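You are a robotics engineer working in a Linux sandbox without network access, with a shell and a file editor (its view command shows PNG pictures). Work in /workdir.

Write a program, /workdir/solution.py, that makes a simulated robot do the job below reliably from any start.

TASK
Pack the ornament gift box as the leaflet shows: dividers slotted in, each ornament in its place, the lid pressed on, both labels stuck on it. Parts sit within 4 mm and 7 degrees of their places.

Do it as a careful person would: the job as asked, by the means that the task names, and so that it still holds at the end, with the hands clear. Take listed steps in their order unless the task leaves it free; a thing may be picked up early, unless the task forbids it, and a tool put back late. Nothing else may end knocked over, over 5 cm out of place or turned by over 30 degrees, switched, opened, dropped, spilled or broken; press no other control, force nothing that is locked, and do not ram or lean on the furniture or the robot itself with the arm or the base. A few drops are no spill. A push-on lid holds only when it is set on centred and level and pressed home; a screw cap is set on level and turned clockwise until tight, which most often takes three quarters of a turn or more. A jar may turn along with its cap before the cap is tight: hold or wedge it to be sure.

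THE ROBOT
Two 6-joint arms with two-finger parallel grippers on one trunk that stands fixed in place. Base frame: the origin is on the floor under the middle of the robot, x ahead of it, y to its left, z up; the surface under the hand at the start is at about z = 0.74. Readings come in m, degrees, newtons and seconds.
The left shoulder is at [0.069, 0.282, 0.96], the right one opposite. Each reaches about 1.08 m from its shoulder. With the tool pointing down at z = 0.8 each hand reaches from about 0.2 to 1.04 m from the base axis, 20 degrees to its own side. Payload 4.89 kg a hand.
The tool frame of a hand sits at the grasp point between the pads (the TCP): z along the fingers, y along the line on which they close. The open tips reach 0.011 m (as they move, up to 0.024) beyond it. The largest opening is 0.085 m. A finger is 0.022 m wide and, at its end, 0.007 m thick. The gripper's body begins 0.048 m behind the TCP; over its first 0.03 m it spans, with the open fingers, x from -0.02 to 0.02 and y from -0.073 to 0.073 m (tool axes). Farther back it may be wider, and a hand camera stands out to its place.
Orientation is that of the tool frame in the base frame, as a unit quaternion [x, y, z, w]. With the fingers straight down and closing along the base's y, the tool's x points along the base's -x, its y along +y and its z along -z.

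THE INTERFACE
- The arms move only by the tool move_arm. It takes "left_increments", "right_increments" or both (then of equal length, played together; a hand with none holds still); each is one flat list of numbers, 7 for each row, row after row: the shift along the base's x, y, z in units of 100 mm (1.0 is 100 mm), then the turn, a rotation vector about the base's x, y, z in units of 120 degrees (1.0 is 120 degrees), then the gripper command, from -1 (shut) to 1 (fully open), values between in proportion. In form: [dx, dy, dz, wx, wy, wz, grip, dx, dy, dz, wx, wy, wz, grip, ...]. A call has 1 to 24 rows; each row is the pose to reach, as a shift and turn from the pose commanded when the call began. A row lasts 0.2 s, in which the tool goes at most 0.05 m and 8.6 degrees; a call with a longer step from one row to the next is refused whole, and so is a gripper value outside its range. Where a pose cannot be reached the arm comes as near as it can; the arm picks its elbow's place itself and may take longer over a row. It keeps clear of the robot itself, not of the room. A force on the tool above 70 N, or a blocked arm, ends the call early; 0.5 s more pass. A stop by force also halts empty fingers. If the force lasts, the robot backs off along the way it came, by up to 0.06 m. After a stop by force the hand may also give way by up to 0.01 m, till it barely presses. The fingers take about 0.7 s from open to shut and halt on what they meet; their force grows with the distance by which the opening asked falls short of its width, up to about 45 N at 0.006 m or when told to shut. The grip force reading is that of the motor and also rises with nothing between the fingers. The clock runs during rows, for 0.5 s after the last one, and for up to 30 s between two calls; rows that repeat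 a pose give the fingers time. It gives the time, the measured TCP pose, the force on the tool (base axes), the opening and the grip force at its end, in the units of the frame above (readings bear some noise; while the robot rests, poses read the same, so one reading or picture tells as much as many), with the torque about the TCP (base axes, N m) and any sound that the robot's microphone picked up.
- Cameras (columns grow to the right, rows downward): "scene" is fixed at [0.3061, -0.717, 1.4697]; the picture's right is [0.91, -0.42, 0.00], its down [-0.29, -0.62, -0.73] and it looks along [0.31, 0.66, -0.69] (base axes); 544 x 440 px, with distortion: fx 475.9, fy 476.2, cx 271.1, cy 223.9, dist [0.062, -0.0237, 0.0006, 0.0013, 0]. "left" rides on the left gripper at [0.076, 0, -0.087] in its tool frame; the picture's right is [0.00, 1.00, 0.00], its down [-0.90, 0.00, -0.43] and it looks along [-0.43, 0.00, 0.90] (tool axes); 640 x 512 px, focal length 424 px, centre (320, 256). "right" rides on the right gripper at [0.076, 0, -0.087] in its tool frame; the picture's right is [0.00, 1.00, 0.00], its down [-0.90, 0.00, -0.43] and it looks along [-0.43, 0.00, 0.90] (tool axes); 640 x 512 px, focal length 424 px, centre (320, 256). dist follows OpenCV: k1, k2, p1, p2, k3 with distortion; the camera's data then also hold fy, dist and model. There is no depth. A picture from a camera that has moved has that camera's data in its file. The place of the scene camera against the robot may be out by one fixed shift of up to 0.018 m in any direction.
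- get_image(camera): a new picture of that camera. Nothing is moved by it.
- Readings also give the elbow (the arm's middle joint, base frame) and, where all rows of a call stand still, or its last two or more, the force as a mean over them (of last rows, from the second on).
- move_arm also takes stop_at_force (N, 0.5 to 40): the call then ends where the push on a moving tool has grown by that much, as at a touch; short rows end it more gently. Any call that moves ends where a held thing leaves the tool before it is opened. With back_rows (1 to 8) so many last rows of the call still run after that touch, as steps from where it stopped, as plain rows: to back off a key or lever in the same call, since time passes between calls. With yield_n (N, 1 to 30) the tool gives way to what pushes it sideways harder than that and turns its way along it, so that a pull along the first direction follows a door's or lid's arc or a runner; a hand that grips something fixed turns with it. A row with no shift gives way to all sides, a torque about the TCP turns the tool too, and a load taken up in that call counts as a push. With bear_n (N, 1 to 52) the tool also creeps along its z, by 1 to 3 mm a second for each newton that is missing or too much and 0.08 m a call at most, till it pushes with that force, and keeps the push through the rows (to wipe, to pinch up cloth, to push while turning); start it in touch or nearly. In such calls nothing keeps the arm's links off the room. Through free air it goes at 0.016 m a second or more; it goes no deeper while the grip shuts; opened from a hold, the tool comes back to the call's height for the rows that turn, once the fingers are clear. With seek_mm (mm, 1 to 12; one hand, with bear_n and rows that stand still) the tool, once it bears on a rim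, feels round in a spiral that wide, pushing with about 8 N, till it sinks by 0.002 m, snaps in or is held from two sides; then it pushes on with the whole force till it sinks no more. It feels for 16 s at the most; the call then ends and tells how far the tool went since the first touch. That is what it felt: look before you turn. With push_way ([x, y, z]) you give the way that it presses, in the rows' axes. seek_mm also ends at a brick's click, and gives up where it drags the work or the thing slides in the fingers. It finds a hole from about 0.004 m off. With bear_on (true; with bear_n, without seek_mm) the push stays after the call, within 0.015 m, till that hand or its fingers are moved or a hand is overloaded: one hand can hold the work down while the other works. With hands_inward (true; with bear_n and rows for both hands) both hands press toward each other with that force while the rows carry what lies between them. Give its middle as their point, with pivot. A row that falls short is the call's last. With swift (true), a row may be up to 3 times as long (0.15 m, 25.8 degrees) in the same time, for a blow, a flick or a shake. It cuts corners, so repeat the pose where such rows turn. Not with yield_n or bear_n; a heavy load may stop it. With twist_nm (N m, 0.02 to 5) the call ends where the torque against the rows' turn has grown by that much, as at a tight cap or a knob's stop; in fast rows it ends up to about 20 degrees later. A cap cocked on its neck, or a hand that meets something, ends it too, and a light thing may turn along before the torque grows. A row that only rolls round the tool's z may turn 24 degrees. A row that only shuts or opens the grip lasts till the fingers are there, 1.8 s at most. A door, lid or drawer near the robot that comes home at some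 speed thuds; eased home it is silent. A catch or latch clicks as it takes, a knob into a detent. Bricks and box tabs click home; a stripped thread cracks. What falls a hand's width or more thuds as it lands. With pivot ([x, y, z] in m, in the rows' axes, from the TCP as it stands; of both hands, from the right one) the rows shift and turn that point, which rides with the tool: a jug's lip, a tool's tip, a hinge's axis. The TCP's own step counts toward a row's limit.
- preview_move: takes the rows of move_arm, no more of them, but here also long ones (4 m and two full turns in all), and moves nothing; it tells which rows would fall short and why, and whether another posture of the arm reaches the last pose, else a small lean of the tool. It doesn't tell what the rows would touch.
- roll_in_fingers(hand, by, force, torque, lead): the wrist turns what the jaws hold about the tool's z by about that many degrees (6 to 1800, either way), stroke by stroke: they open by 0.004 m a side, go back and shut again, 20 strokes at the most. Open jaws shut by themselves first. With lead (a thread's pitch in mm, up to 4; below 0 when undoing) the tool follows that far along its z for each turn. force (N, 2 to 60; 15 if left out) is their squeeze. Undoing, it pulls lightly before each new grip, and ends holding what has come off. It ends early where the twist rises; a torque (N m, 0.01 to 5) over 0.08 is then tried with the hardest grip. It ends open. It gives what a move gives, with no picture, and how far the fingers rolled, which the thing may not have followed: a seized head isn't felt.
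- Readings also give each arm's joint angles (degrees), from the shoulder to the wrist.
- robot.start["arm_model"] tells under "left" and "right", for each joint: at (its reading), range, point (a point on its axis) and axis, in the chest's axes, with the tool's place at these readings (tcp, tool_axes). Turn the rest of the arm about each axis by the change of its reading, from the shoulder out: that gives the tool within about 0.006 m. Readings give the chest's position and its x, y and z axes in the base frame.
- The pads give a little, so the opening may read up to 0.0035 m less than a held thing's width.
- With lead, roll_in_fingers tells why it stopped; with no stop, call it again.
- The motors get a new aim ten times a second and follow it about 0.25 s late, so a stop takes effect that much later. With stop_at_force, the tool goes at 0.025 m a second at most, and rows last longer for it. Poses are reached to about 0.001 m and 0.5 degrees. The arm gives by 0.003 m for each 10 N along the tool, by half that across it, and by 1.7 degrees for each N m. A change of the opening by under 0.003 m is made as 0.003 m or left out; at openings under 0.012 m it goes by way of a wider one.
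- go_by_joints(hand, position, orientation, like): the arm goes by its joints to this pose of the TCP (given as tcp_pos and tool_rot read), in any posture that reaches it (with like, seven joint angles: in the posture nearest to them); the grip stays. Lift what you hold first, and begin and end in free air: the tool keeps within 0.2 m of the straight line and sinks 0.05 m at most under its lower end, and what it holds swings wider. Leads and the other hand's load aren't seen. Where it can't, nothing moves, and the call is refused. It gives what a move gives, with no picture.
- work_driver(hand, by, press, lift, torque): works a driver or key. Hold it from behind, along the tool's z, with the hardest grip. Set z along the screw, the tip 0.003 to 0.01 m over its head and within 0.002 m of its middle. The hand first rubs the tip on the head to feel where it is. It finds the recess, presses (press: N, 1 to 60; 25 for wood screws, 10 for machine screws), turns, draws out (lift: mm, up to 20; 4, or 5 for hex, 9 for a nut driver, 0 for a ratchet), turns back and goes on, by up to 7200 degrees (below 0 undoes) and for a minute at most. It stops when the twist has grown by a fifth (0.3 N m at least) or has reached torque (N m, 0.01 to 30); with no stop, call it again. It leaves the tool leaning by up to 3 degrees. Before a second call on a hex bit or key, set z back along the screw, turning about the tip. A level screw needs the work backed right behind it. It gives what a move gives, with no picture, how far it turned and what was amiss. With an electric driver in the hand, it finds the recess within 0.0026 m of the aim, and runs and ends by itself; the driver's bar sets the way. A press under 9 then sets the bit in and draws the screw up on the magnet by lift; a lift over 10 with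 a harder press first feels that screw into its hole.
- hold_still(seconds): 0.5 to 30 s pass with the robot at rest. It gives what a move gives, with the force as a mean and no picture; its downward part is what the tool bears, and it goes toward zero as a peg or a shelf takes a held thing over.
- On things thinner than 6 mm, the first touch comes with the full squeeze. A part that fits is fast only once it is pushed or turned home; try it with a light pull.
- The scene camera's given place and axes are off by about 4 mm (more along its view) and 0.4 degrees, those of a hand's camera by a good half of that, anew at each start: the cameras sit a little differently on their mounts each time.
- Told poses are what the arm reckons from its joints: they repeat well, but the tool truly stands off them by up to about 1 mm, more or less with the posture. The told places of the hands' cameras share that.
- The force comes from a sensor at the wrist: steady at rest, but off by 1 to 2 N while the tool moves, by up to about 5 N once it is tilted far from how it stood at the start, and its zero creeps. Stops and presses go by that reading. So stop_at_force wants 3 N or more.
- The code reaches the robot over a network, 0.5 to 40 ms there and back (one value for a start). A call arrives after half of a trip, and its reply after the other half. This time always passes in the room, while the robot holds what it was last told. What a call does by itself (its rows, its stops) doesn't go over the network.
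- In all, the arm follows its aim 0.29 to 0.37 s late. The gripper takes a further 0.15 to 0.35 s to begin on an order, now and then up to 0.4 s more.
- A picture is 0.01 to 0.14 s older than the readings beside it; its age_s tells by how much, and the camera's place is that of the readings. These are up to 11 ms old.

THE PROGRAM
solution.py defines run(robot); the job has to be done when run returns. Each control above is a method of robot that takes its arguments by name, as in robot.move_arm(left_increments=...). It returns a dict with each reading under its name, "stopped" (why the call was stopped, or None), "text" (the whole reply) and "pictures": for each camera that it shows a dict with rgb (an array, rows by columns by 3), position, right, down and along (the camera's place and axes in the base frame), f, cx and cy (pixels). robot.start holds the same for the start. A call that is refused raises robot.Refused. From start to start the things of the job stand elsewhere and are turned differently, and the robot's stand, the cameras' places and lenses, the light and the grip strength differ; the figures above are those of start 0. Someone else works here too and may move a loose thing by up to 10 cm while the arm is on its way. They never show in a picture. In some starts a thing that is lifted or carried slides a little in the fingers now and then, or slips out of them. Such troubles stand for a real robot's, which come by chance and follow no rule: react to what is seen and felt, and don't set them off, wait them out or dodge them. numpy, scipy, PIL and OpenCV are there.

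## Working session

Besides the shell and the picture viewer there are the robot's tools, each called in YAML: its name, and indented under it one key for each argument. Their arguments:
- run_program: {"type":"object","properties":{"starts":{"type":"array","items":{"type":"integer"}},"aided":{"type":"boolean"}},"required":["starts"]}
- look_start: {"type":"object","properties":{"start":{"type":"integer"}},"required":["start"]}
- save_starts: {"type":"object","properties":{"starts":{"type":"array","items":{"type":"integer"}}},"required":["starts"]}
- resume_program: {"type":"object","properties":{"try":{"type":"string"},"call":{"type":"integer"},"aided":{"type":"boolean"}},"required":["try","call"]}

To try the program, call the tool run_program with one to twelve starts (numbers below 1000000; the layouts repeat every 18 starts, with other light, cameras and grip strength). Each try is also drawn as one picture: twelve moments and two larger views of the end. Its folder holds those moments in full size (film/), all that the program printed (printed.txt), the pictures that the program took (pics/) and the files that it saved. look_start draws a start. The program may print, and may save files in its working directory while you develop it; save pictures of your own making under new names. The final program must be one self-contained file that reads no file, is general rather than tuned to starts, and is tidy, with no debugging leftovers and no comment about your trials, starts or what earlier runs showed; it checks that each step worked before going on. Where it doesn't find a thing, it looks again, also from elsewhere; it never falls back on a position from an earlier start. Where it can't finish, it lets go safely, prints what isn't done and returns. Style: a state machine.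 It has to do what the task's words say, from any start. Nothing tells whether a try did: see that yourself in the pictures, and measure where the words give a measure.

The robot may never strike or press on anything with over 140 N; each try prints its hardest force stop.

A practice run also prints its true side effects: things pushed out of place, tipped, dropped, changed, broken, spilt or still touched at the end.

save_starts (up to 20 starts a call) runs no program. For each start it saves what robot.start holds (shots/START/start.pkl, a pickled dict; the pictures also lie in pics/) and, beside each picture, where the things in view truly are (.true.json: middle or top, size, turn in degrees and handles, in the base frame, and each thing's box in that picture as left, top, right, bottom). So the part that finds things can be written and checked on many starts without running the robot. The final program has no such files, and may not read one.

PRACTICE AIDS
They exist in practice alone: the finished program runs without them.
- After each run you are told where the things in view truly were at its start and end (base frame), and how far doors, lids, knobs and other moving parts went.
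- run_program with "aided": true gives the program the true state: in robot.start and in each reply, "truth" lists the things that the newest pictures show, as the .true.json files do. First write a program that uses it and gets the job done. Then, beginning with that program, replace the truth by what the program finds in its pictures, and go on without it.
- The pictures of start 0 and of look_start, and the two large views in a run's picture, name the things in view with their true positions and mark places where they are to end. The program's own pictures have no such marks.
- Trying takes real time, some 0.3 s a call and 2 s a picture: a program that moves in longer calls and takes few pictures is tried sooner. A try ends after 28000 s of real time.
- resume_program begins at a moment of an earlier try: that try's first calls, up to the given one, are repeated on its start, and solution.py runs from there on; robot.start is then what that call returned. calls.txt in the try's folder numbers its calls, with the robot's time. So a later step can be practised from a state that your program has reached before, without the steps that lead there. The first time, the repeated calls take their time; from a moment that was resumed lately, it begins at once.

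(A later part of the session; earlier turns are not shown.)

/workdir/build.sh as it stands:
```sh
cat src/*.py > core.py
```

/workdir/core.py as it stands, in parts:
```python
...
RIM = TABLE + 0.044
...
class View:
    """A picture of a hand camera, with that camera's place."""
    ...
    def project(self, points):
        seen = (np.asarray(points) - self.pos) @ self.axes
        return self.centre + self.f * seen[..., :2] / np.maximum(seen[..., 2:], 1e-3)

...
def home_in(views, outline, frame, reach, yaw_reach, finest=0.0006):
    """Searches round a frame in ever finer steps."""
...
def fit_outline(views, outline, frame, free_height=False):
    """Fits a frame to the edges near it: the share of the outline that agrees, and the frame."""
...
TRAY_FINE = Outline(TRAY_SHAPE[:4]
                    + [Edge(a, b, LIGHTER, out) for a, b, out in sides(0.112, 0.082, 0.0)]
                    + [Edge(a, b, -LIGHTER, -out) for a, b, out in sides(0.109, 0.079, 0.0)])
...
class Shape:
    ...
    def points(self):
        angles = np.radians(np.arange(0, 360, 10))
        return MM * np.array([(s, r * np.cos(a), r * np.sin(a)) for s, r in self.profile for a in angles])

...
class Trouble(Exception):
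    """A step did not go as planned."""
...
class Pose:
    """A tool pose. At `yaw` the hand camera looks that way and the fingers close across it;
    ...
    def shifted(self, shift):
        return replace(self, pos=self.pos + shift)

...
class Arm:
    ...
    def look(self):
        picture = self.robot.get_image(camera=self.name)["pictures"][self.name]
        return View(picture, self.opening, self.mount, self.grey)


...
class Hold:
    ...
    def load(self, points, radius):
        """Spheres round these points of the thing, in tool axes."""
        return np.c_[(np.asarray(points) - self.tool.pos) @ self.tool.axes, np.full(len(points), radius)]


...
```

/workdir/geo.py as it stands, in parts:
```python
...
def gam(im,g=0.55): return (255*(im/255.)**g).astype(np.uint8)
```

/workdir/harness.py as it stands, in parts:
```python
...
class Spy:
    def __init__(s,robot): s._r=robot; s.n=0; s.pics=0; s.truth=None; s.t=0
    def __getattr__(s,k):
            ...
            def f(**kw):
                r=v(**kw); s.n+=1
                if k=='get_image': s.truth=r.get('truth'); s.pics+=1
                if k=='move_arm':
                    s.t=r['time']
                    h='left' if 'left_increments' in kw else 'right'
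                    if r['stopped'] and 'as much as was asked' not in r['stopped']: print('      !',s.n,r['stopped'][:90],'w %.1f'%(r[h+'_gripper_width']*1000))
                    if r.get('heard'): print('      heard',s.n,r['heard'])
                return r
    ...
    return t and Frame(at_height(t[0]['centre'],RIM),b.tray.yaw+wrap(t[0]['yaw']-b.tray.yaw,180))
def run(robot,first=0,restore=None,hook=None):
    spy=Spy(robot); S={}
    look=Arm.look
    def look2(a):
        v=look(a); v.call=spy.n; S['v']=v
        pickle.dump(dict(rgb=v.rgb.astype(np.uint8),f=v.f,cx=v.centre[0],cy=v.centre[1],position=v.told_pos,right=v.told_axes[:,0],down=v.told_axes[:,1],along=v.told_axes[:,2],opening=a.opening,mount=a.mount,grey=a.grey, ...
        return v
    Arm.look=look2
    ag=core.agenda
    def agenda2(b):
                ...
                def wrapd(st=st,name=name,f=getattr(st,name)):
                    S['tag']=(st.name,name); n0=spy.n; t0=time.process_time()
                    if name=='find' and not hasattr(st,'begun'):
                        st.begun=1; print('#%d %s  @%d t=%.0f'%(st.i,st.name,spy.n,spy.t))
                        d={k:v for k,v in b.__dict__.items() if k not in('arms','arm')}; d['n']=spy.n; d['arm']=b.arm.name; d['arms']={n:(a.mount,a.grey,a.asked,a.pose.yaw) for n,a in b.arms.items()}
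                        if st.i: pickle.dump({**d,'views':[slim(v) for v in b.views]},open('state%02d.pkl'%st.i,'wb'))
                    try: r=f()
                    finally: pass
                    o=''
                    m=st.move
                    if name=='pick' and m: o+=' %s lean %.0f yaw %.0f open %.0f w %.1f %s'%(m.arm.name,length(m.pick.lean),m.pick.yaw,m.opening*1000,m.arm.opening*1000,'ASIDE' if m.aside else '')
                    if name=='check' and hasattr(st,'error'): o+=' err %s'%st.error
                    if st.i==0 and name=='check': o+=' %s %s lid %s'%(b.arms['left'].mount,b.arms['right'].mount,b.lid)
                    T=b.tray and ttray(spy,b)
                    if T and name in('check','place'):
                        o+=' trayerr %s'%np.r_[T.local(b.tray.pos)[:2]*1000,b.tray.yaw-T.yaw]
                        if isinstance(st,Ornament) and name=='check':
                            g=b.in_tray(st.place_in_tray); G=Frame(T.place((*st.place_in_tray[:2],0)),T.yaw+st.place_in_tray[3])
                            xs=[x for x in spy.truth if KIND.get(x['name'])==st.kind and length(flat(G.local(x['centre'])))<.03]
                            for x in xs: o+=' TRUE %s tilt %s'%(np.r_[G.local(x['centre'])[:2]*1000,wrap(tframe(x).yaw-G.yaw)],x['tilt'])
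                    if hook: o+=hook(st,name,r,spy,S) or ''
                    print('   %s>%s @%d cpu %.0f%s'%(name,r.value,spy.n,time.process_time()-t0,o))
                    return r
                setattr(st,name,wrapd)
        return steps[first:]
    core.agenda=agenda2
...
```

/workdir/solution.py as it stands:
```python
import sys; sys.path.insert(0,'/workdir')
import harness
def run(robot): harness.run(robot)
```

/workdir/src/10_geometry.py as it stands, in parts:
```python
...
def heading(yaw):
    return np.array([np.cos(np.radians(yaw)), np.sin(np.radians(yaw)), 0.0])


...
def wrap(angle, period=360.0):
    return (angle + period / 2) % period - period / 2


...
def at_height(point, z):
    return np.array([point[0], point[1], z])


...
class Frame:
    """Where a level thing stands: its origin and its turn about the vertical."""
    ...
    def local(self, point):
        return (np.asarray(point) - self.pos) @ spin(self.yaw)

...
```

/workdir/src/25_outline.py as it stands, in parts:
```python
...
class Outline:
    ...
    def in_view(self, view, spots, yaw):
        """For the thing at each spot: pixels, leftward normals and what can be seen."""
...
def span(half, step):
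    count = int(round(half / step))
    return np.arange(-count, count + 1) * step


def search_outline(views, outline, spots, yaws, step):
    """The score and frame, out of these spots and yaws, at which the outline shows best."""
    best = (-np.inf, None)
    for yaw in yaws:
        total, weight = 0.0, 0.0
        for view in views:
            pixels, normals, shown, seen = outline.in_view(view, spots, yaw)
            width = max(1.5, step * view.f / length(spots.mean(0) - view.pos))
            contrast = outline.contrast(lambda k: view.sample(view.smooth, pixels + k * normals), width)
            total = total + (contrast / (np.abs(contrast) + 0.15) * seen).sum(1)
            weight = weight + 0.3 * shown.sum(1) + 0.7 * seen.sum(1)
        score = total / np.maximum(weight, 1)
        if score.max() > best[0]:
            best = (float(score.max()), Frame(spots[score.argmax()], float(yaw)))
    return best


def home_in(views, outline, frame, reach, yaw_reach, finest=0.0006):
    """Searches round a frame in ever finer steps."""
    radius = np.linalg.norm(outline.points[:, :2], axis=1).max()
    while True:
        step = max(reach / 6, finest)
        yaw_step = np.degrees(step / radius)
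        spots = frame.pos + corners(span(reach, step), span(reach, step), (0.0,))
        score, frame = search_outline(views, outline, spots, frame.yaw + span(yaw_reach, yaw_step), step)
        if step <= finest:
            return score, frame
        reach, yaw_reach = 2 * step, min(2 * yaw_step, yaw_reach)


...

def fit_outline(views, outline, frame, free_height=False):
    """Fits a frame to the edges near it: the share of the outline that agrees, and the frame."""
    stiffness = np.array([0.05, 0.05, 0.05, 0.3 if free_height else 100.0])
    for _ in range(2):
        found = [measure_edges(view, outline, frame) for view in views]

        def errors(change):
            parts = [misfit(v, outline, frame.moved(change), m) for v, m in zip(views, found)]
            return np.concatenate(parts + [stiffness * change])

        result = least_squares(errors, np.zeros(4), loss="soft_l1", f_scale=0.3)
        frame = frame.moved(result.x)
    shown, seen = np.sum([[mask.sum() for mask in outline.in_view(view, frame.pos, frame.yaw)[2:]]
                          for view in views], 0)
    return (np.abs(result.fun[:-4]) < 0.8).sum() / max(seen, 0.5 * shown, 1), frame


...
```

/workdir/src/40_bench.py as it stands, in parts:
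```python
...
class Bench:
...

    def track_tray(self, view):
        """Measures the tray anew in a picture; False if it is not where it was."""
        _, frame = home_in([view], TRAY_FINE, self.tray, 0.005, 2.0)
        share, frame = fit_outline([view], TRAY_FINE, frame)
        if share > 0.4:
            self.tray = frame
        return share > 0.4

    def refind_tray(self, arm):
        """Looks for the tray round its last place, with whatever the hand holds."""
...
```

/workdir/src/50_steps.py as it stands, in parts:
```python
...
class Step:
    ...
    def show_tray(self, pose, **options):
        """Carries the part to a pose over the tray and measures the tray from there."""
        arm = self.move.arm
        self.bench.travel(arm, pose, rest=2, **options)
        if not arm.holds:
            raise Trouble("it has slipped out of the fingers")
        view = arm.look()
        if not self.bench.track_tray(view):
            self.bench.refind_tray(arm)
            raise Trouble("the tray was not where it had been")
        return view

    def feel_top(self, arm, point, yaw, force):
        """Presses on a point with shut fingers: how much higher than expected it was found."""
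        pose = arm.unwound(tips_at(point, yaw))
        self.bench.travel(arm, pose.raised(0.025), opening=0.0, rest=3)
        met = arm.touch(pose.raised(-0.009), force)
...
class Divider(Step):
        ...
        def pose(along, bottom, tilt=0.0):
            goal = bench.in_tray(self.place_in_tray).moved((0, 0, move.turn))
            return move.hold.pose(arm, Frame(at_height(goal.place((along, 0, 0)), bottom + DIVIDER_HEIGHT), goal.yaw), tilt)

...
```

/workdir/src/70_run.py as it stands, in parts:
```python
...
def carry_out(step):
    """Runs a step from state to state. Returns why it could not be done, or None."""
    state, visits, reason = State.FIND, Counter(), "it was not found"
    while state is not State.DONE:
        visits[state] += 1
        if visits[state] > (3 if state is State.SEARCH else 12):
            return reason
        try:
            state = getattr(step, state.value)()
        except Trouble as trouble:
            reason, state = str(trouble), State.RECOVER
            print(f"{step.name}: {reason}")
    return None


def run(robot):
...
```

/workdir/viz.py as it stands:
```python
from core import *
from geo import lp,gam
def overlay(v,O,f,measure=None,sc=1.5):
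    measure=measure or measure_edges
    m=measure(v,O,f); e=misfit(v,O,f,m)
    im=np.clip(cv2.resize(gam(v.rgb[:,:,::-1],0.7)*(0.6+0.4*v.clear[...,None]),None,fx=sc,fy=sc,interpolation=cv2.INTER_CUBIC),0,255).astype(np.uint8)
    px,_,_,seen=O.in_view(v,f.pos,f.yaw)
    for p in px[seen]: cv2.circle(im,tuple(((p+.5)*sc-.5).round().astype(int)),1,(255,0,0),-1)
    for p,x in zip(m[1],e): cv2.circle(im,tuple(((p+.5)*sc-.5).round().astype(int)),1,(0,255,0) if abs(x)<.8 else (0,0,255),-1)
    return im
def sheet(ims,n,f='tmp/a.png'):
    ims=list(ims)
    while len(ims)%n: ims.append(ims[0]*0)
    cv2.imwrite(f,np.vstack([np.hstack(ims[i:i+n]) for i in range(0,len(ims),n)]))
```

View /workdir/runs/040_start3/film.png

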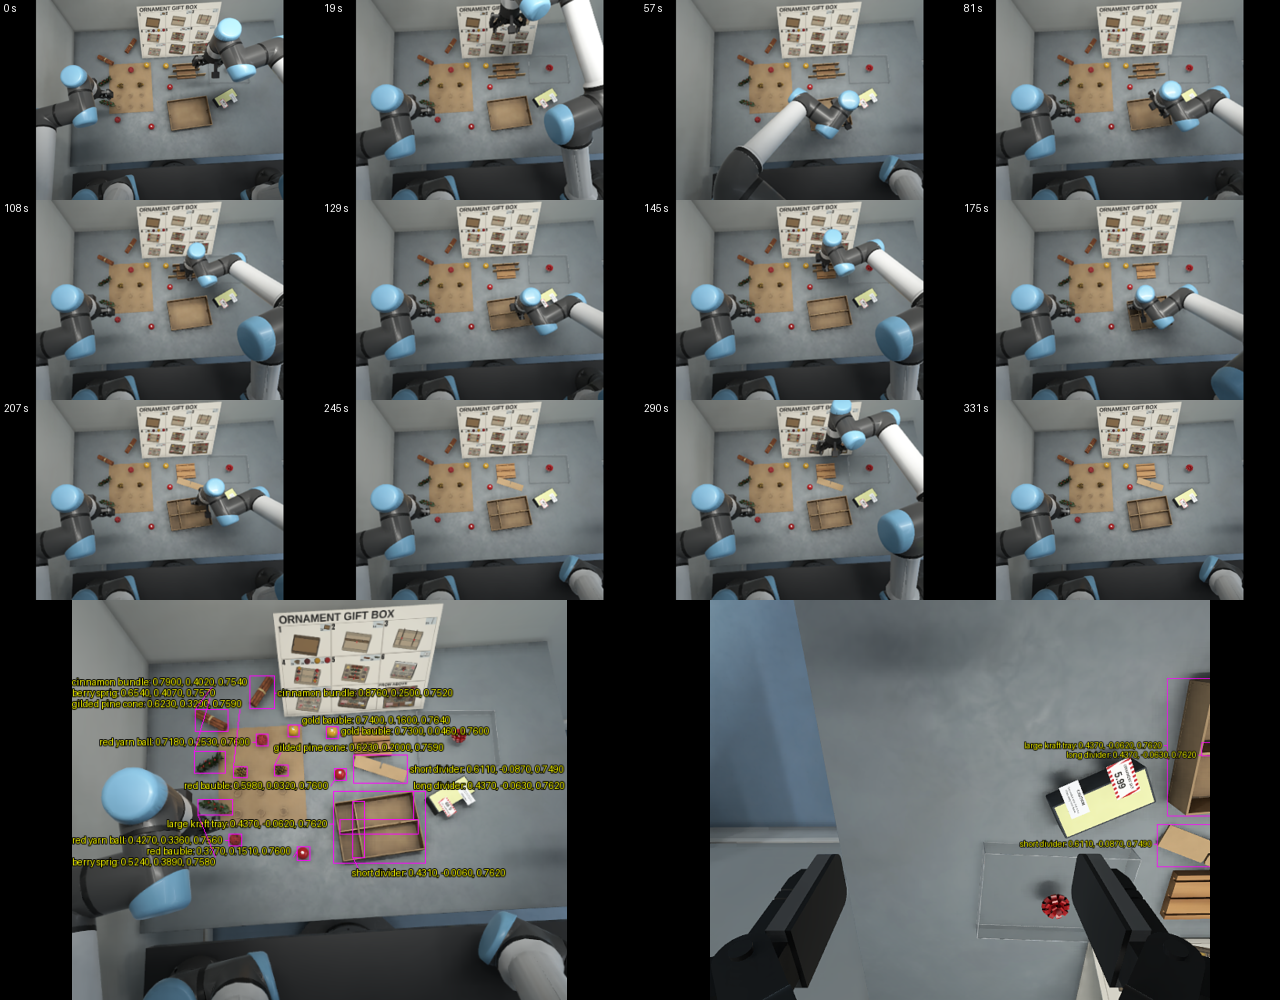

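```bash
cd /workdir && sed -n 95,112p runs/040_start3/calls.txt; ls runs/040_start3/film runs/040_start3/pics | head -30
```

```text
95 189.1 s move_arm
96 189.1 s get_image
97 190.8 s move_arm
98 191.7 s move_arm
99 194.1 s move_arm
100 195.8 s move_arm
101 197.4 s move_arm
102 199.4 s move_arm
103 202.7 s move_arm
104 202.7 s get_image
105 207.2 s move_arm
106 209.6 s move_arm
107 210.4 s move_arm
108 212.9 s move_arm
109 215.3 s move_arm
110 216.3 s move_arm
111 219.6 s move_arm
112 219.6 s get_image
runs/040_start3/film:
00_0s.png
01_19s.png
02_57s.png
03_81s.png
04_108s.png
05_129s.png
06_145s.png
07_175s.png
08_207s.png
09_245s.png
10_290s.png
11_331s.png

runs/040_start3/pics:
000_left.json
000_left.png
000_right.json
000_right.png
000_scene.json
000_scene.png
004_right.json
004_right.png
008_left.json
008_left.png
010_left.json
010_left.png
014_right.json
014_right.png
017_right.json
```

run_program:
  starts: [6,7]
  aided: true

```text
start 6: the program ran to its end; ended at 266 s after 160 calls; force stops 0; side effects: none; picture: runs/041_start6/film.png
truly, at the start (base frame, m): large kraft tray middle [0.63, -0.041, 0.762], turned -10.0 degrees; long divider middle [0.838, -0.016, 0.764], turned -90.0 degrees; short divider middle [0.872, -0.016, 0.764], turned -90.0 degrees; short divider middle [0.906, -0.016, 0.764], turned -90.0 degrees; red bauble middle [0.571, 0.378, 0.76], turned 68.0 degrees; red bauble middle [0.657, 0.098, 0.76], turned 83.0 degrees; gold bauble middle [0.706, 0.23, 0.764], turned -105.0 degrees; gold bauble middle [0.502, 0.184, 0.76], turned -94.0 degrees; red yarn ball middle [0.761, 0.09, 0.756], turned -51.0 degrees; red yarn ball middle [0.559, 0.272, 0.756], turned -1.0 degrees; gilded pine cone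 middle [0.773, 0.32, 0.759], turned 180.0 degrees; gilded pine cone middle [0.773, 0.2, 0.759], turned 0.0 degrees; berry sprig middle [0.858, 0.456, 0.754], turned -62.0 degrees; cinnamon bundle middle [0.842, 0.33, 0.756], turned -92.0 degrees; berry sprig middle [0.828, 0.198, 0.758], turned 0.0 degrees; cinnamon bundle middle [0.993, 0.295, 0.752], turned 132.0 degrees
truly, at the end (base frame, m): large kraft tray middle [0.634, -0.04, 0.762], turned -10.0 degrees; long divider middle [0.454, 0.021, 0.783], turned 170.0 degrees; short divider middle [0.874, -0.016, 0.764], turned -90.0 degrees; short divider middle [0.908, -0.016, 0.764], turned -90.0 degrees; red bauble middle [0.571, 0.378, 0.76], turned 68.0 degrees; red bauble middle [0.657, 0.098, 0.76], turned 83.0 degrees; gold bauble middle [0.706, 0.23, 0.764], turned -105.0 degrees; gold bauble middle [0.502, 0.184, 0.76], turned -94.0 degrees; red yarn ball middle [0.761, 0.09, 0.756], turned -51.0 degrees; red yarn ball middle [0.559, 0.272, 0.756], turned -1.0 degrees; gilded pine cone middle [0.773, 0.32, 0.759], turned 180.0 degrees; gilded pine cone middle [0.773, 0.2, 0.759], turned 0.0 degrees; cinnamon bundle middle [0.842, 0.33, 0.756], turned -92.0 degrees; berry sprig middle [0.828, 0.198, 0.758], turned 0.0 degrees; cinnamon bundle middle [0.993, 0.295, 0.752], turned 132.0 degrees; striped price label middle [0.626, -0.24, 0.78], turned 27.0 degrees
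#0 looking over the table  @0 t=0
   find>check @17 cpu 15
   check>done @38 cpu 15 [-0.8  1.2  0.5 -0.1 -0.   0. ] [-0.2 -0.1 -3.4  0.1 -0.1 -0. ] lid Frame(pos=array([ 0.8, -0.3,  0.8]), yaw=np.float64(89.08311144331564)) trayerr [-0.8  0.1  0.2]
#1 the long divider  @38 t=92
   find>pick @40 cpu 0
   pick>place @47 cpu 0 right lean 0 yaw 90 open 18 w 2.9 
the long divider: it did not go all the way down
   recover>place @56 cpu 0
the long divider: it did not go all the way down
   recover>place @65 cpu 0
the long divider: it did not go all the way down
   recover>place @74 cpu 0
the long divider: it did not go all the way down
   recover>place @83 cpu 0
the long divider: it did not go all the way down
   recover>place @92 cpu 0
the long divider: it did not go all the way down
   recover>place @101 cpu 0
the long divider: it did not go all the way down
   recover>place @110 cpu 0
the long divider: it did not go all the way down
   recover>place @119 cpu 0
the long divider: it did not go all the way down
   recover>place @128 cpu 0
the long divider: it did not go all the way down
   recover>place @137 cpu 0
the long divider: it did not go all the way down
   recover>place @146 cpu 0
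the long divider: it did not go all the way down
   recover>place @155 cpu 0
Not done: the long divider (it did not go all the way down); the first short divider; the second short divider; the first pine cone; the second pine cone; the first yarn ball; the second yarn ball; the first gold bauble; the second gold bauble; the first red bauble; the second red bauble; the first cinnamon bundle; the second cinnamon bundle; the first berry sprig; the second berry sprig; the lid; the price label; the caution label
calls 160 pics 29 t 266.4

start 7: the program ran to its end; ended at 260 s after 160 calls; force stops 0; side effects: none; picture: runs/041_start7/film.png
truly, at the start (base frame, m): large kraft tray middle [0.67, 0.025, 0.762], turned -90.0 degrees; long divider middle [0.794, 0.014, 0.764], turned -95.0 degrees; short divider middle [0.828, 0.011, 0.764], turned -95.0 degrees; short divider middle [0.862, 0.009, 0.764], turned -95.0 degrees; red bauble middle [0.493, 0.402, 0.76], turned -143.0 degrees; red bauble middle [0.663, 0.25, 0.766], turned -90.0 degrees; gold bauble middle [0.409, 0.154, 0.76], turned -32.0 degrees; gold bauble middle [0.643, 0.189, 0.764], turned -60.0 degrees; red yarn ball middle [0.824, 0.358, 0.76], turned 122.0 degrees; red yarn ball middle [0.831, 0.427, 0.76], turned 52.0 degrees; gilded pine cone middle [0.723, 0.37, 0.759], turned 180.0 degrees; gilded pine cone middle [0.723, 0.25, 0.759], turned 0.0 degrees; berry sprig middle [0.527, 0.071, 0.754], turned 9.0 degrees; cinnamon bundle middle [0.737, 0.506, 0.752], turned 39.0 degrees; berry sprig middle [0.817, 0.24, 0.758], turned 97.0 degrees; cinnamon bundle middle [0.994, 0.297, 0.752], turned 141.0 degrees
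truly, at the end (base frame, m): large kraft tray middle [0.666, 0.013, 0.762], turned -92.0 degrees; long divider middle [0.461, -0.067, 0.758], turned -92.0 degrees; short divider middle [0.827, 0.011, 0.764], turned -95.0 degrees; short divider middle [0.861, 0.009, 0.764], turned -95.0 degrees; red bauble middle [0.493, 0.402, 0.76], turned -143.0 degrees; red bauble middle [0.663, 0.25, 0.766], turned -90.0 degrees; gold bauble middle [0.409, 0.154, 0.76], turned -32.0 degrees; gold bauble middle [0.643, 0.189, 0.764], turned -60.0 degrees; red yarn ball middle [0.824, 0.358, 0.76], turned 122.0 degrees; red yarn ball middle [0.831, 0.427, 0.76], turned 52.0 degrees; gilded pine cone middle [0.723, 0.37, 0.759], turned 180.0 degrees; gilded pine cone middle [0.723, 0.25, 0.759], turned 0.0 degrees; berry sprig middle [0.527, 0.071, 0.754], turned 9.0 degrees; cinnamon bundle middle [0.737, 0.506, 0.752], turned 39.0 degrees; berry sprig middle [0.817, 0.24, 0.758], turned 97.0 degrees; cinnamon bundle middle [0.994, 0.297, 0.752], turned 141.0 degrees
#0 looking over the table  @0 t=0
   find>check @17 cpu 14
   check>done @38 cpu 15 [ 0.  -1.6  3.8 -0.1  0.2  0.1] [ 0.4  2.   0.4 -0.2  0.   0. ] lid Frame(pos=array([ 0.7, -0.3,  0.8]), yaw=np.float64(81.10799956057286)) trayerr [-0.2  1.  -0.3]
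#1 the long divider  @38 t=90
   find>pick @40 cpu 0
   pick>place @47 cpu 0 right lean 0 yaw 85 open 18 w 2.8 
the long divider: it did not go all the way down
   recover>place @56 cpu 0
the long divider: it did not go all the way down
   recover>place @65 cpu 0
the long divider: it did not go all the way down
   recover>place @74 cpu 0
the long divider: it did not go all the way down
   recover>place @83 cpu 0
the long divider: it did not go all the way down
   recover>place @92 cpu 0
the long divider: it did not go all the way down
   recover>place @101 cpu 0
the long divider: it did not go all the way down
   recover>place @110 cpu 0
the long divider: it did not go all the way down
   recover>place @119 cpu 0
the long divider: it did not go all the way down
   recover>place @128 cpu 0
the long divider: it did not go all the way down
   recover>place @137 cpu 0
the long divider: it did not go all the way down
   recover>place @146 cpu 0
the long divider: it did not go all the way down
   recover>place @155 cpu 0
Not done: the long divider (it did not go all the way down); the first short divider; the second short divider; the first pine cone; the second pine cone; the first yarn ball; the second yarn ball; the first gold bauble; the second gold bauble; the first red bauble; the second red bauble; the first cinnamon bundle; the second cinnamon bundle; the first berry sprig; the second berry sprig; the lid; the price label; the caution label
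calls 160 pics 29 t 259.8
```

```bash
cd /workdir && sed -n 45,68p runs/041_start6/calls.txt; cat mont.py; ls runs/041_start6/pics | sed -n 1,60p | tr '\n' ' '; cat dev.py | grep -n "def ins" -A28
```

```text
45 104.9 s move_arm
46 106.6 s move_arm
47 108.5 s move_arm
48 112.8 s move_arm
49 112.8 s get_image
50 114.1 s move_arm
51 115.6 s move_arm
52 117.1 s move_arm
53 118.2 s move_arm
54 119.3 s move_arm
55 121.2 s move_arm
56 122.9 s move_arm
57 124.6 s move_arm
58 124.6 s get_image
59 125.9 s move_arm
60 127.4 s move_arm
61 128.9 s move_arm
62 130.0 s move_arm
63 131.1 s move_arm
64 133.0 s move_arm
65 134.7 s move_arm
66 136.4 s move_arm
67 136.4 s get_image
68 137.7 s move_arm
import sys
from geo import *
# mont.py dir cols name1 name2 ...  (pickles) -> tmp/a.png
d=sys.argv[1]; n=int(sys.argv[2]); ims=[]
for k in sys.argv[3:]:
    if k.endswith('.png'): im=cv2.imread(f'{d}/{k}')
    else: im=lp(f'{d}/pic_{k}.pkl')['rgb'][::-1,::-1,::-1]
    im=cv2.resize(gam(im,0.75),(640,512)); cv2.putText(im,k,(5,500),0,0.6,(0,255,255),1); ims.append(im)
while len(ims)%n: ims.append(ims[0]*0)
cv2.imwrite('tmp/a.png',np.vstack([np.hstack(ims[i:i+n]) for i in range(0,len(ims),n)]))
000_left.json 000_left.png 000_right.json 000_right.png 000_scene.json 000_scene.png 005_right.json 005_right.png 008_left.json 008_left.png 011_left.json 011_left.png 015_right.json 015_right.png 017_right.json 017_right.png 020_right.json 020_right.png 024_left.json 024_left.png 026_left.json 026_left.png 030_left.json 030_left.png 032_left.json 032_left.png 036_right.json 036_right.png 039_right.json 039_right.png 043_right.json 043_right.png 045_right.json 045_right.png 048_right.json 048_right.png 050_right.json 050_right.png 053_right.json 053_right.png 062_right.json 062_right.png 072_right.json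 072_right.png 083_right.json 083_right.png 094_right.json 094_right.png 104_right.json 104_right.png 114_right.json 114_right.png 124_right.json 124_right.png 135_right.json 135_right.png 145_right.json 145_right.png 155_right.json 155_right.png 36:def ins(R,F,x,half,local,dyaw,off):
37-    c=np.array(x['centre']); yaw=near(R,c,x['yaw'])
38-    p=Pose(at_height(c+heading(yaw)*off,0.782-0.018+0.024),yaw)
39-    R.go(R.pose.at_height(0.9),p.at_height(0.9),p.raised(0.04),opening=0.018); R.go(p,step=0.02)
40-    R.grip(0); st(R,'grip'); H=Hold(R.actual,at_height(c,0.746),yaw)
41-    R.go(p.raised(0.03),step=0.01); R.go(p.at_height(0.87))
42-    goal=at_height(F.place(local),FLOOR); gy=near(R,goal,F.yaw+dyaw); a=heading(gy)
43-    tilt=np.degrees(0.006/half)
44-    q=lambda s,z,t: H.pose(at_height(goal+a*s,z),gy,(0,t,0))
45-    R.go(q(-0.005,0.83,tilt),q(-0.005,RIM+0.012,tilt))
46-    print(R.touch(q(-0.005,RIM+0.002,tilt),5)); st(R,'end in')
47-    R.go(q(0.0022,RIM+0.002,tilt),step=0.003); st(R,'pushed')
48-    print(R.touch(q(0.0022,RIM-0.004,0),5)); st(R,'level')
49-    print(R.touch(q(0.0012,RIM-0.008,0),5))
50-    print(R.touch(q(0.0012,FLOOR-0.003,0),10)); st(R,'down'); print((R.actual.pos-q(0,FLOOR,0).pos)*1000)
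51-    R.grip(0.012); R.go(R.pose.at_height(0.93)); R.grip(0.085); R.look()
52-def ball(L,F,x,local,dyaw,w,below,cz=None,release=0.004,look=True):
53-    c=np.array(x['centre'],float)
54-    if cz: c[2]+=cz
55-    goal=at_height(F.place([*local,0]),FLOOR+w/2); gy=near(L,goal,F.yaw+dyaw)
56-    yaw=near(L,c,gy)
57-    p=Pose(c+UP*(tip_reach(w)-below),yaw)
58-    L.go(L.pose.at_height(0.9),p.at_height(0.9),p.raised(0.04),opening=w+0.02); L.go(p,step=0.02)
59-    L.grip(w-0.003); st(L,'grip '+x['name'])
60-    L.go(p.raised(0.03),step=0.01); L.go(p.at_height(0.87))
61-    q=Pose(goal+UP*(tip_reach(w)-below),gy)
62-    L.go(q.at_height(0.87),q.raised(0.04))
63-    hit=L.touch(q,4); print('hit',hit,'left mm',((L.actual.pos-q.pos)*1000).round(1),L.force)
64-    if hit: L.go(L.pose.raised(0.002))
```

View /workdir/runs/041_start6/film.png

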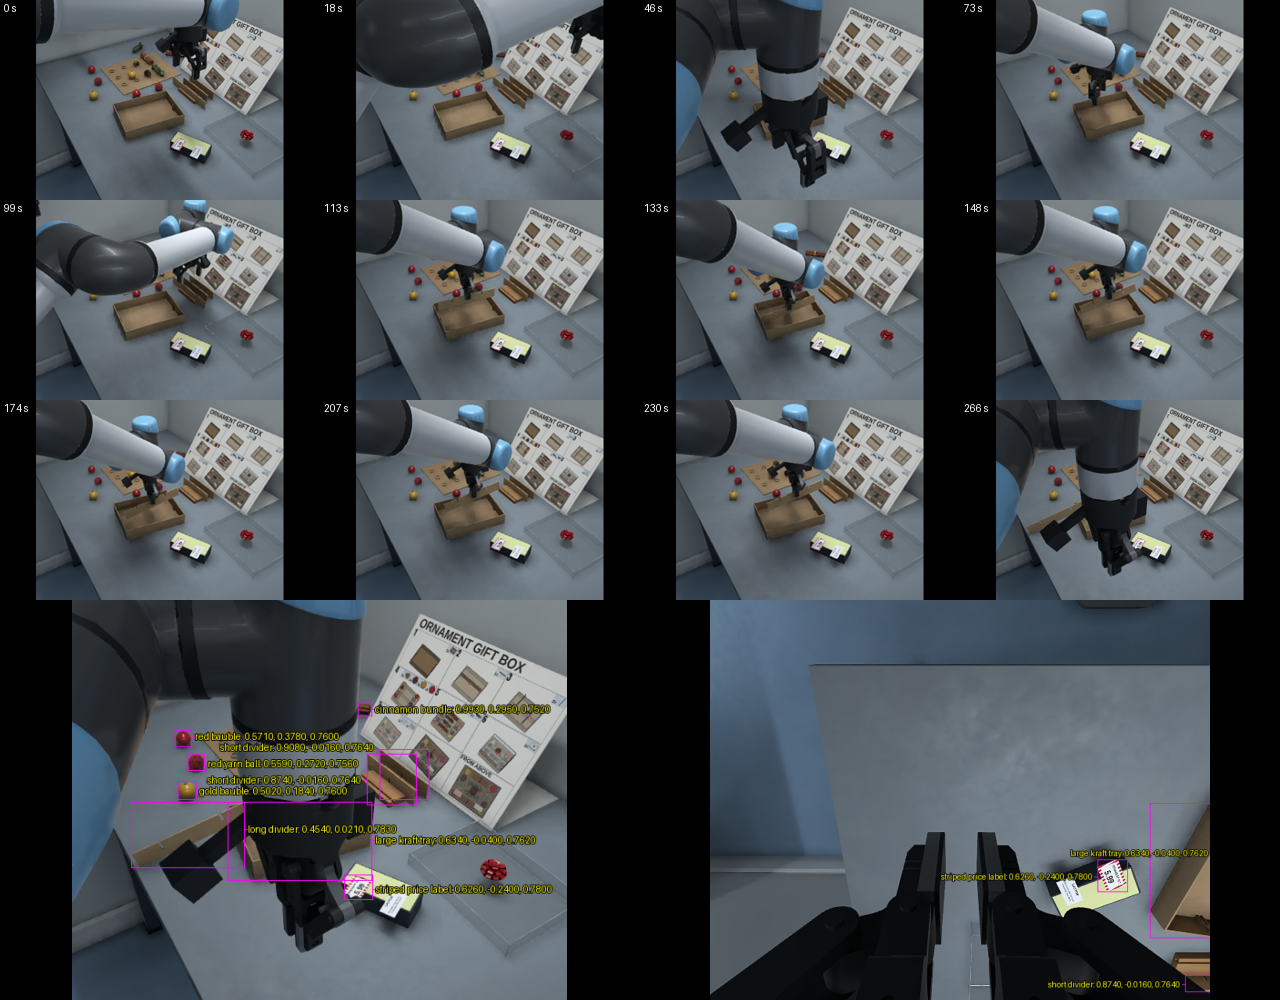

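```bash
cd /workdir && python3 - <<'E'
p='harness.py'; s=open(p).read()
s=s.replace("""                    if r.get('heard'):""","""                    print(s.n,h[0],'t%.0f'%s.t,np.array(r[h+'_tcp_pos'])*1000,'F',np.array(r[h+'_ft_force']),'T',np.array(r[h+'_wrist_torque'])*1000,'w %.1f'%(r[h+'_gripper_width']*1000),'rows',len(kw[h+'_increments'])//7,'stop',kw.get('stop_at_force'),(r['stopped'] or '')[:60],file=s.log,flush=True)
                    if r.get('heard'):""")
s=s.replace("s.truth=None; s.t=0","s.truth=None; s.t=0; s.log=open('moves.txt','w')")
s=s.replace("S['tag']=(st.name,name);","S['tag']=(st.name,name); print('--',st.name,name,file=spy.log);")
s=s.replace("def run(robot,first=0,restore=None,hook=None):","def run(robot,first=0,restore=None,hook=None,last=99):")
s=s.replace("return steps[first:]","return steps[first:last+1]")
open(p,'w').write(s)
E
cat > sol.sh <<'E'
#!/bin/sh
# sol.sh 'args'
sh /workdir/build.sh
printf "import sys; sys.path.insert(0,'/workdir')\nimport harness\ndef run(robot): harness.run(robot,$1)\n" > /workdir/solution.py
E
sed -i 's/(3 if state is State.SEARCH else 12)/(3 if state is State.SEARCH else 3 if state is State.RECOVER else 12)/' src/70_run.py
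sh sol.sh "first=1,last=1,restore='/workdir/runs/041_start6/state01.pkl'"; cat solution.py
```

```text
import sys; sys.path.insert(0,'/workdir')
import harness
def run(robot): harness.run(robot,first=1,last=1,restore='/workdir/runs/041_start6/state01.pkl')
```

resume_program:
  try: "041_start6"
  call: 38
  aided: true

```text
start 6: the program ran to its end; ended at 169 s after 49 calls; force stops 0; side effects: none; picture: runs/042_start6/film.png
truly, at the start (base frame, m): large kraft tray middle [0.63, -0.041, 0.762], turned -10.0 degrees; long divider middle [0.838, -0.016, 0.764], turned -90.0 degrees; short divider middle [0.872, -0.016, 0.764], turned -90.0 degrees; short divider middle [0.906, -0.016, 0.764], turned -90.0 degrees; red bauble middle [0.571, 0.378, 0.76], turned 68.0 degrees; red bauble middle [0.657, 0.098, 0.76], turned 83.0 degrees; gold bauble middle [0.706, 0.23, 0.764], turned -105.0 degrees; gold bauble middle [0.502, 0.184, 0.76], turned -94.0 degrees; red yarn ball middle [0.761, 0.09, 0.756], turned -51.0 degrees; red yarn ball middle [0.559, 0.272, 0.756], turned -1.0 degrees; gilded pine cone middle [0.773, 0.32, 0.759], turned 180.0 degrees; gilded pine cone middle [0.773, 0.2, 0.759], turned 0.0 degrees; berry sprig middle [0.858, 0.456, 0.754], turned -62.0 degrees; cinnamon bundle middle [0.842, 0.33, 0.756], turned -92.0 degrees; berry sprig middle [0.828, 0.198, 0.758], turned 0.0 degrees; cinnamon bundle middle [0.993, 0.295, 0.752], turned 132.0 degrees
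truly, at the end (base frame, m): large kraft tray middle [0.634, -0.041, 0.762], turned -10.0 degrees; long divider middle [0.42, -0.033, 0.761], turned 170.0 degrees; short divider middle [0.872, -0.016, 0.764], turned -90.0 degrees; short divider middle [0.906, -0.016, 0.764], turned -90.0 degrees; red bauble middle [0.571, 0.378, 0.76], turned 68.0 degrees; red bauble middle [0.657, 0.098, 0.76], turned 83.0 degrees; gold bauble middle [0.706, 0.23, 0.764], turned -105.0 degrees; gold bauble middle [0.502, 0.184, 0.76], turned -94.0 degrees; red yarn ball middle [0.761, 0.09, 0.756], turned -51.0 degrees; red yarn ball middle [0.559, 0.272, 0.756], turned -1.0 degrees; gilded pine cone middle [0.773, 0.32, 0.759], turned 180.0 degrees; gilded pine cone middle [0.773, 0.2, 0.759], turned 0.0 degrees; berry sprig middle [0.858, 0.456, 0.754], turned -62.0 degrees; cinnamon bundle middle [0.842, 0.33, 0.756], turned -92.0 degrees; berry sprig middle [0.828, 0.198, 0.758], turned 0.0 degrees; cinnamon bundle middle [0.993, 0.295, 0.752], turned 132.0 degrees
#1 the long divider  @38 t=0
   find>pick @40 cpu 0
   pick>place @47 cpu 0 right lean 0 yaw 90 open 18 w 2.9 
the long divider: it did not go all the way down
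   recover>place @56 cpu 0
the long divider: it did not go all the way down
   recover>place @65 cpu 0
the long divider: it did not go all the way down
   recover>place @74 cpu 0
the long divider: it did not go all the way down
Not done: the long divider (it did not go all the way down)
calls 87 pics 6 t 169.0
```

```bash
cd /workdir && head -32 runs/042*/moves.txt
```

```text
-- the long divider find
39 r t96 [844.6 -25.1 933.9] F [ 0.3 -0.2  0.4] T [ 30.  60. -20.] w 85.3 rows 12 stop None 
-- the long divider pick
41 r t98 [839.2 -15.5 838.8] F [0.4 0.3 1.1] T [-60.  70.  10.] w 85.3 rows 8 stop None 
43 r t100 [839.2 -15.4 838.9] F [0.5 0.2 1. ] T [-40.  80. -10.] w 18.4 rows 2 stop None 
44 r t101 [839.4 -15.6 823.6] F [-0.2  0.   0.8] T [  0. -30.  10.] w 18.4 rows 1 stop None 
45 r t104 [839.6 -15.3 788.5] F [0.4 0.3 1.3] T [-50.  60.  10.] w 18.4 rows 9 stop 6 
46 r t106 [839.5 -15.3 788.5] F [0.  0.1 1. ] T [-10.  40.   0.] w 2.9 rows 2 stop None 
47 r t107 [839.2 -15.5 848.3] F [ 0.6 -0.2  0.1] T [ 30.  90. -10.] w 2.9 rows 5 stop None 
-- the long divider place
48 r t112 [630.5 -41.3 856.4] F [ 0.6 -0.2  1. ] T [ 40. 100.  10.] w 2.9 rows 18 stop None 
50 r t113 [640.2 -42.5 840.8] F [0.2 0.  0.8] T [ 0. 50.  0.] w 2.9 rows 2 stop None 
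51 r t114 [640.3 -42.3 828.5] F [-0.3 -0.1  0.9] T [ 20. -20.  10.] w 2.9 rows 4 stop 5 
52 r t116 [633.3 -41.6 828.1] F [0.3 0.5 0.2] T [-50.  60. -10.] w 2.9 rows 4 stop None 
53 r t117 [633.6 -41.2 823.4] F [-0.4  0.3  3.7] T [ -80. -190.  -20.] w 2.9 rows 2 stop 6 
54 r t118 [634.2 -41.7 819.7] F [-0.7  0.2  3.3] T [ -10. -160.   20.] w 2.9 rows 2 stop 6 
55 r t120 [634.9 -41.2 805.7] F [1.  0.1 2. ] T [-10. 120.   0.] w 2.9 rows 9 stop 10 stopped in row 6 (right hand): the force on the tool changed
-- the long divider recover
56 r t122 [634.1 -42.  855.1] F [ 0.   0.1 -0.1] T [  0.  20. -30.] w 2.9 rows 5 stop None 
-- the long divider place
57 r t123 [635.4 -42.2 855.4] F [0.5 0.7 0.8] T [-100.   80.   10.] w 2.9 rows 5 stop None 
59 r t124 [644.1 -43.4 839.8] F [-0.3  0.1  0.7] T [-30. -30.   0.] w 2.9 rows 2 stop None 
60 r t126 [644.  -43.4 827.4] F [0.3 0.3 0.7] T [-40.  60.   0.] w 2.9 rows 4 stop 5 
61 r t128 [637.3 -41.4 827.7] F [0.8 0.  0.5] T [ 20. 130.  10.] w 2.9 rows 4 stop None 
62 r t129 [637.6 -41.6 822.1] F [0.3 0.  0.8] T [ 0. 40. 10.] w 2.9 rows 2 stop 6 
63 r t130 [638.4 -42.3 818.1] F [0.2 0.3 0.5] T [-40.  50. -10.] w 2.9 rows 2 stop 6 
64 r t131 [638.4 -42.2 805.9] F [ 0.7 -0.1  1.3] T [10. 80.  0.] w 3.2 rows 9 stop 10 stopped in row 6 (right hand): the force on the tool changed
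-- the long divider recover
65 r t133 [638.8 -42.8 856.1] F [0.7 0.5 0. ] T [-80. 110. -30.] w 3.2 rows 5 stop None 
-- the long divider place
66 r t135 [639.8 -41.7 856. ] F [0.3 0.  0.5] T [ 0. 60. 10.] w 2.9 rows 5 stop None 
68 r t136 [643.4 -42.9 840.5] F [-0.2  0.3  1.1] T [-40.   0.   0.] w 2.9 rows 2 stop None 
```

```bash
cd /workdir && cat >> viz.py <<'E'
import pickle,glob
np.set_printoptions(precision=3,suppress=True,linewidth=200)
def lv(run,n):
    d=pickle.load(open(glob.glob(f'/workdir/runs/{run:03d}_*')[0]+f'/v{n:04d}.pkl','rb')) if isinstance(run,int) else pickle.load(open(f'{run}/v{n:04d}.pkl','rb'))
    v=View(d,d['opening'],d['mount'],d['grey']); v.d=d; v.truth=d['truth']; v.pose=Pose(*d['pose']); v.tray=d['tray'] and Frame(*d['tray']); return v
def ttray(v):
    t=[x for x in v.truth or [] if 'kraft tray' in x['name']]
    return t and Frame(at_height(t[0]['centre'],RIM),v.tray.yaw+wrap(t[0]['yaw']-v.tray.yaw,180))
def plain(v,sc=1.0): return np.clip(cv2.resize(gam(v.rgb[:,:,::-1],0.7),None,fx=sc,fy=sc,interpolation=cv2.INTER_CUBIC),0,255).astype(np.uint8)
def dots(im,v,pts,col=(0,255,0),sc=1.0,r=1):
    for p in v.project(np.atleast_2d(pts)): cv2.circle(im,tuple(((p+.5)*sc-.5).round().astype(int)),r,col,-1)
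    return im
E
cat > tmp/t.py <<'E'
import sys; sys.path.insert(0,'/workdir')
from viz import *
ims=[]
for r,n in((42,49),):
    v=lv(r,n); T=ttray(v)
    _,f=home_in([v],TRAY_FINE,v.tray,.005,2.); sh,f=fit_outline([v],TRAY_FINE,f); print(sh,T.local(f.pos)*1000,f.yaw-T.yaw,T.local(v.tray.pos)*1000)
    ims.append(overlay(v,TRAY_FINE,f,sc=1.5))
sheet(ims,1)
E
python3 tmp/t.py
```

```text
0.8 [-5.849 -0.043 -0.002] 0.1635180605873927 [-0.794  0.05   0.   ]
```

View /workdir/tmp/a.png

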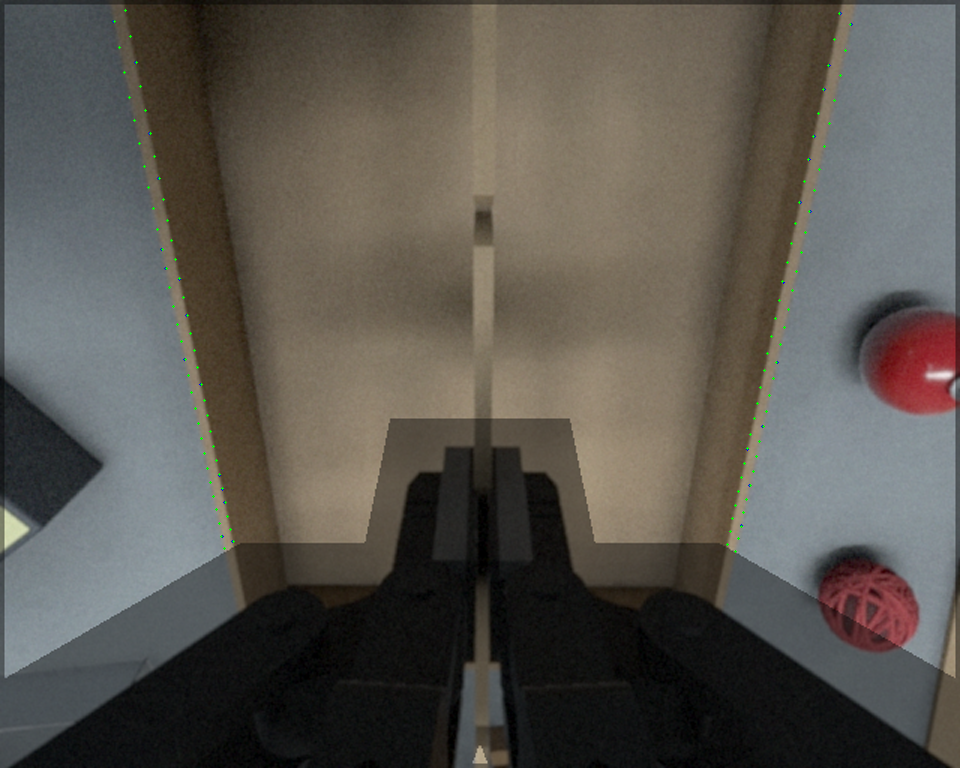

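```bash
cd /workdir && python3 - <<'E'
p='src/25_outline.py'; s=open(p).read()
s=s.replace('''def search_outline(views, outline, spots, yaws, step):
    """The score and frame, out of these spots and yaws, at which the outline shows best."""''','''def search_outline(views, outline, spots, yaws, step, handicap=0.0):
    """The score and frame, out of these spots and yaws, at which the outline shows best."""''')
s=s.replace("score = total / np.maximum(weight, 1)\n","score = total / np.maximum(weight, 1) - handicap\n")
s=s.replace('''    """Searches round a frame in ever finer steps."""
    radius = np.linalg.norm(outline.points[:, :2], axis=1).max()
''','''    """Searches round a frame in ever finer steps. Where the pictures leave it open, the frame stays."""
    radius = np.linalg.norm(outline.points[:, :2], axis=1).max()
    start, pull = frame.pos, 0.04 / reach
''')
s=s.replace('''        score, frame = search_outline(views, outline, spots, frame.yaw + span(yaw_reach, yaw_step), step)
''','''        score, frame = search_outline(views, outline, spots, frame.yaw + span(yaw_reach, yaw_step), step,
                                      pull * np.linalg.norm(spots - start, axis=1))
''')
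s=s.replace('''def fit_outline(views, outline, frame, free_height=False):
    """Fits a frame to the edges near it: the share of the outline that agrees, and the frame."""''','''def fit_outline(views, outline, frame, free_height=False, both_ways=False):
    """Fits a frame to the edges near it: the share of the outline that agrees, and the frame.
    With `both_ways` it is the share of the lengthwise edges or of the others, whichever is less."""''')
s=s.replace('''    shown, seen = np.sum([[mask.sum() for mask in outline.in_view(view, frame.pos, frame.yaw)[2:]]
                          for view in views], 0)
    return (np.abs(result.fun[:-4]) < 0.8).sum() / max(seen, 0.5 * shown, 1), frame
''','''    shown, seen = np.sum([outline.in_view(view, frame.pos, frame.yaw)[2:] for view in views], 0)
    agreeing = np.concatenate([index for index, _, _ in found])[np.abs(result.fun[:-4]) < 0.8]
    lengthwise = np.abs(outline.tangents[:, 0]) > 0.5
    groups = (lengthwise, ~lengthwise) if both_ways else (lengthwise | ~lengthwise,)
    return min(group[agreeing].sum() / max(seen[group].sum(), shown[group].sum() / 2 / len(groups), 1)
               for group in groups), frame
''')
open(p,'w').write(s)
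p='src/40_bench.py'; s=open(p).read()
s=s.replace('''    def track_tray(self, view):
        """Measures the tray anew in a picture; False if it is not where it was."""
        _, frame = home_in([view], TRAY_FINE, self.tray, 0.005, 2.0)
        share, frame = fit_outline([view], TRAY_FINE, frame)
        if share > 0.4:
            self.tray = frame
        return share > 0.4
''','''    def track_tray(self, *views):
        """Measures the tray anew; False unless the pictures show it about where it was."""
        _, frame = home_in(views, TRAY_FINE, self.tray, 0.005, 2.0)
        share, frame = fit_outline(views, TRAY_FINE, frame, both_ways=True)
        if share > 0.3:
            self.tray = frame
        return share > 0.3
''')
open(p,'w').write(s)
p='src/50_steps.py'; s=open(p).read()
s=s.replace('''        view = arm.look()
        if not self.bench.track_tray(view):
            self.bench.refind_tray(arm)
            raise Trouble("the tray was not where it had been")
        return view
''','''        view = arm.look()
        if not self.bench.track_tray(view):
            arm.go(pose.shifted(-0.05 * heading(pose.yaw)), rest=2)
            behind = arm.look()
            arm.go(pose)
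            if not self.bench.track_tray(view, behind):
                self.bench.refind_tray(arm)
                raise Trouble("the tray was not where it had been")
        return view
''')
open(p,'w').write(s)
E
sed -i 's/else 3 if state is State.RECOVER else 12/else 4 if state is State.RECOVER else 12/' src/70_run.py
sh sol.sh ""
```

```text
(no output)
```

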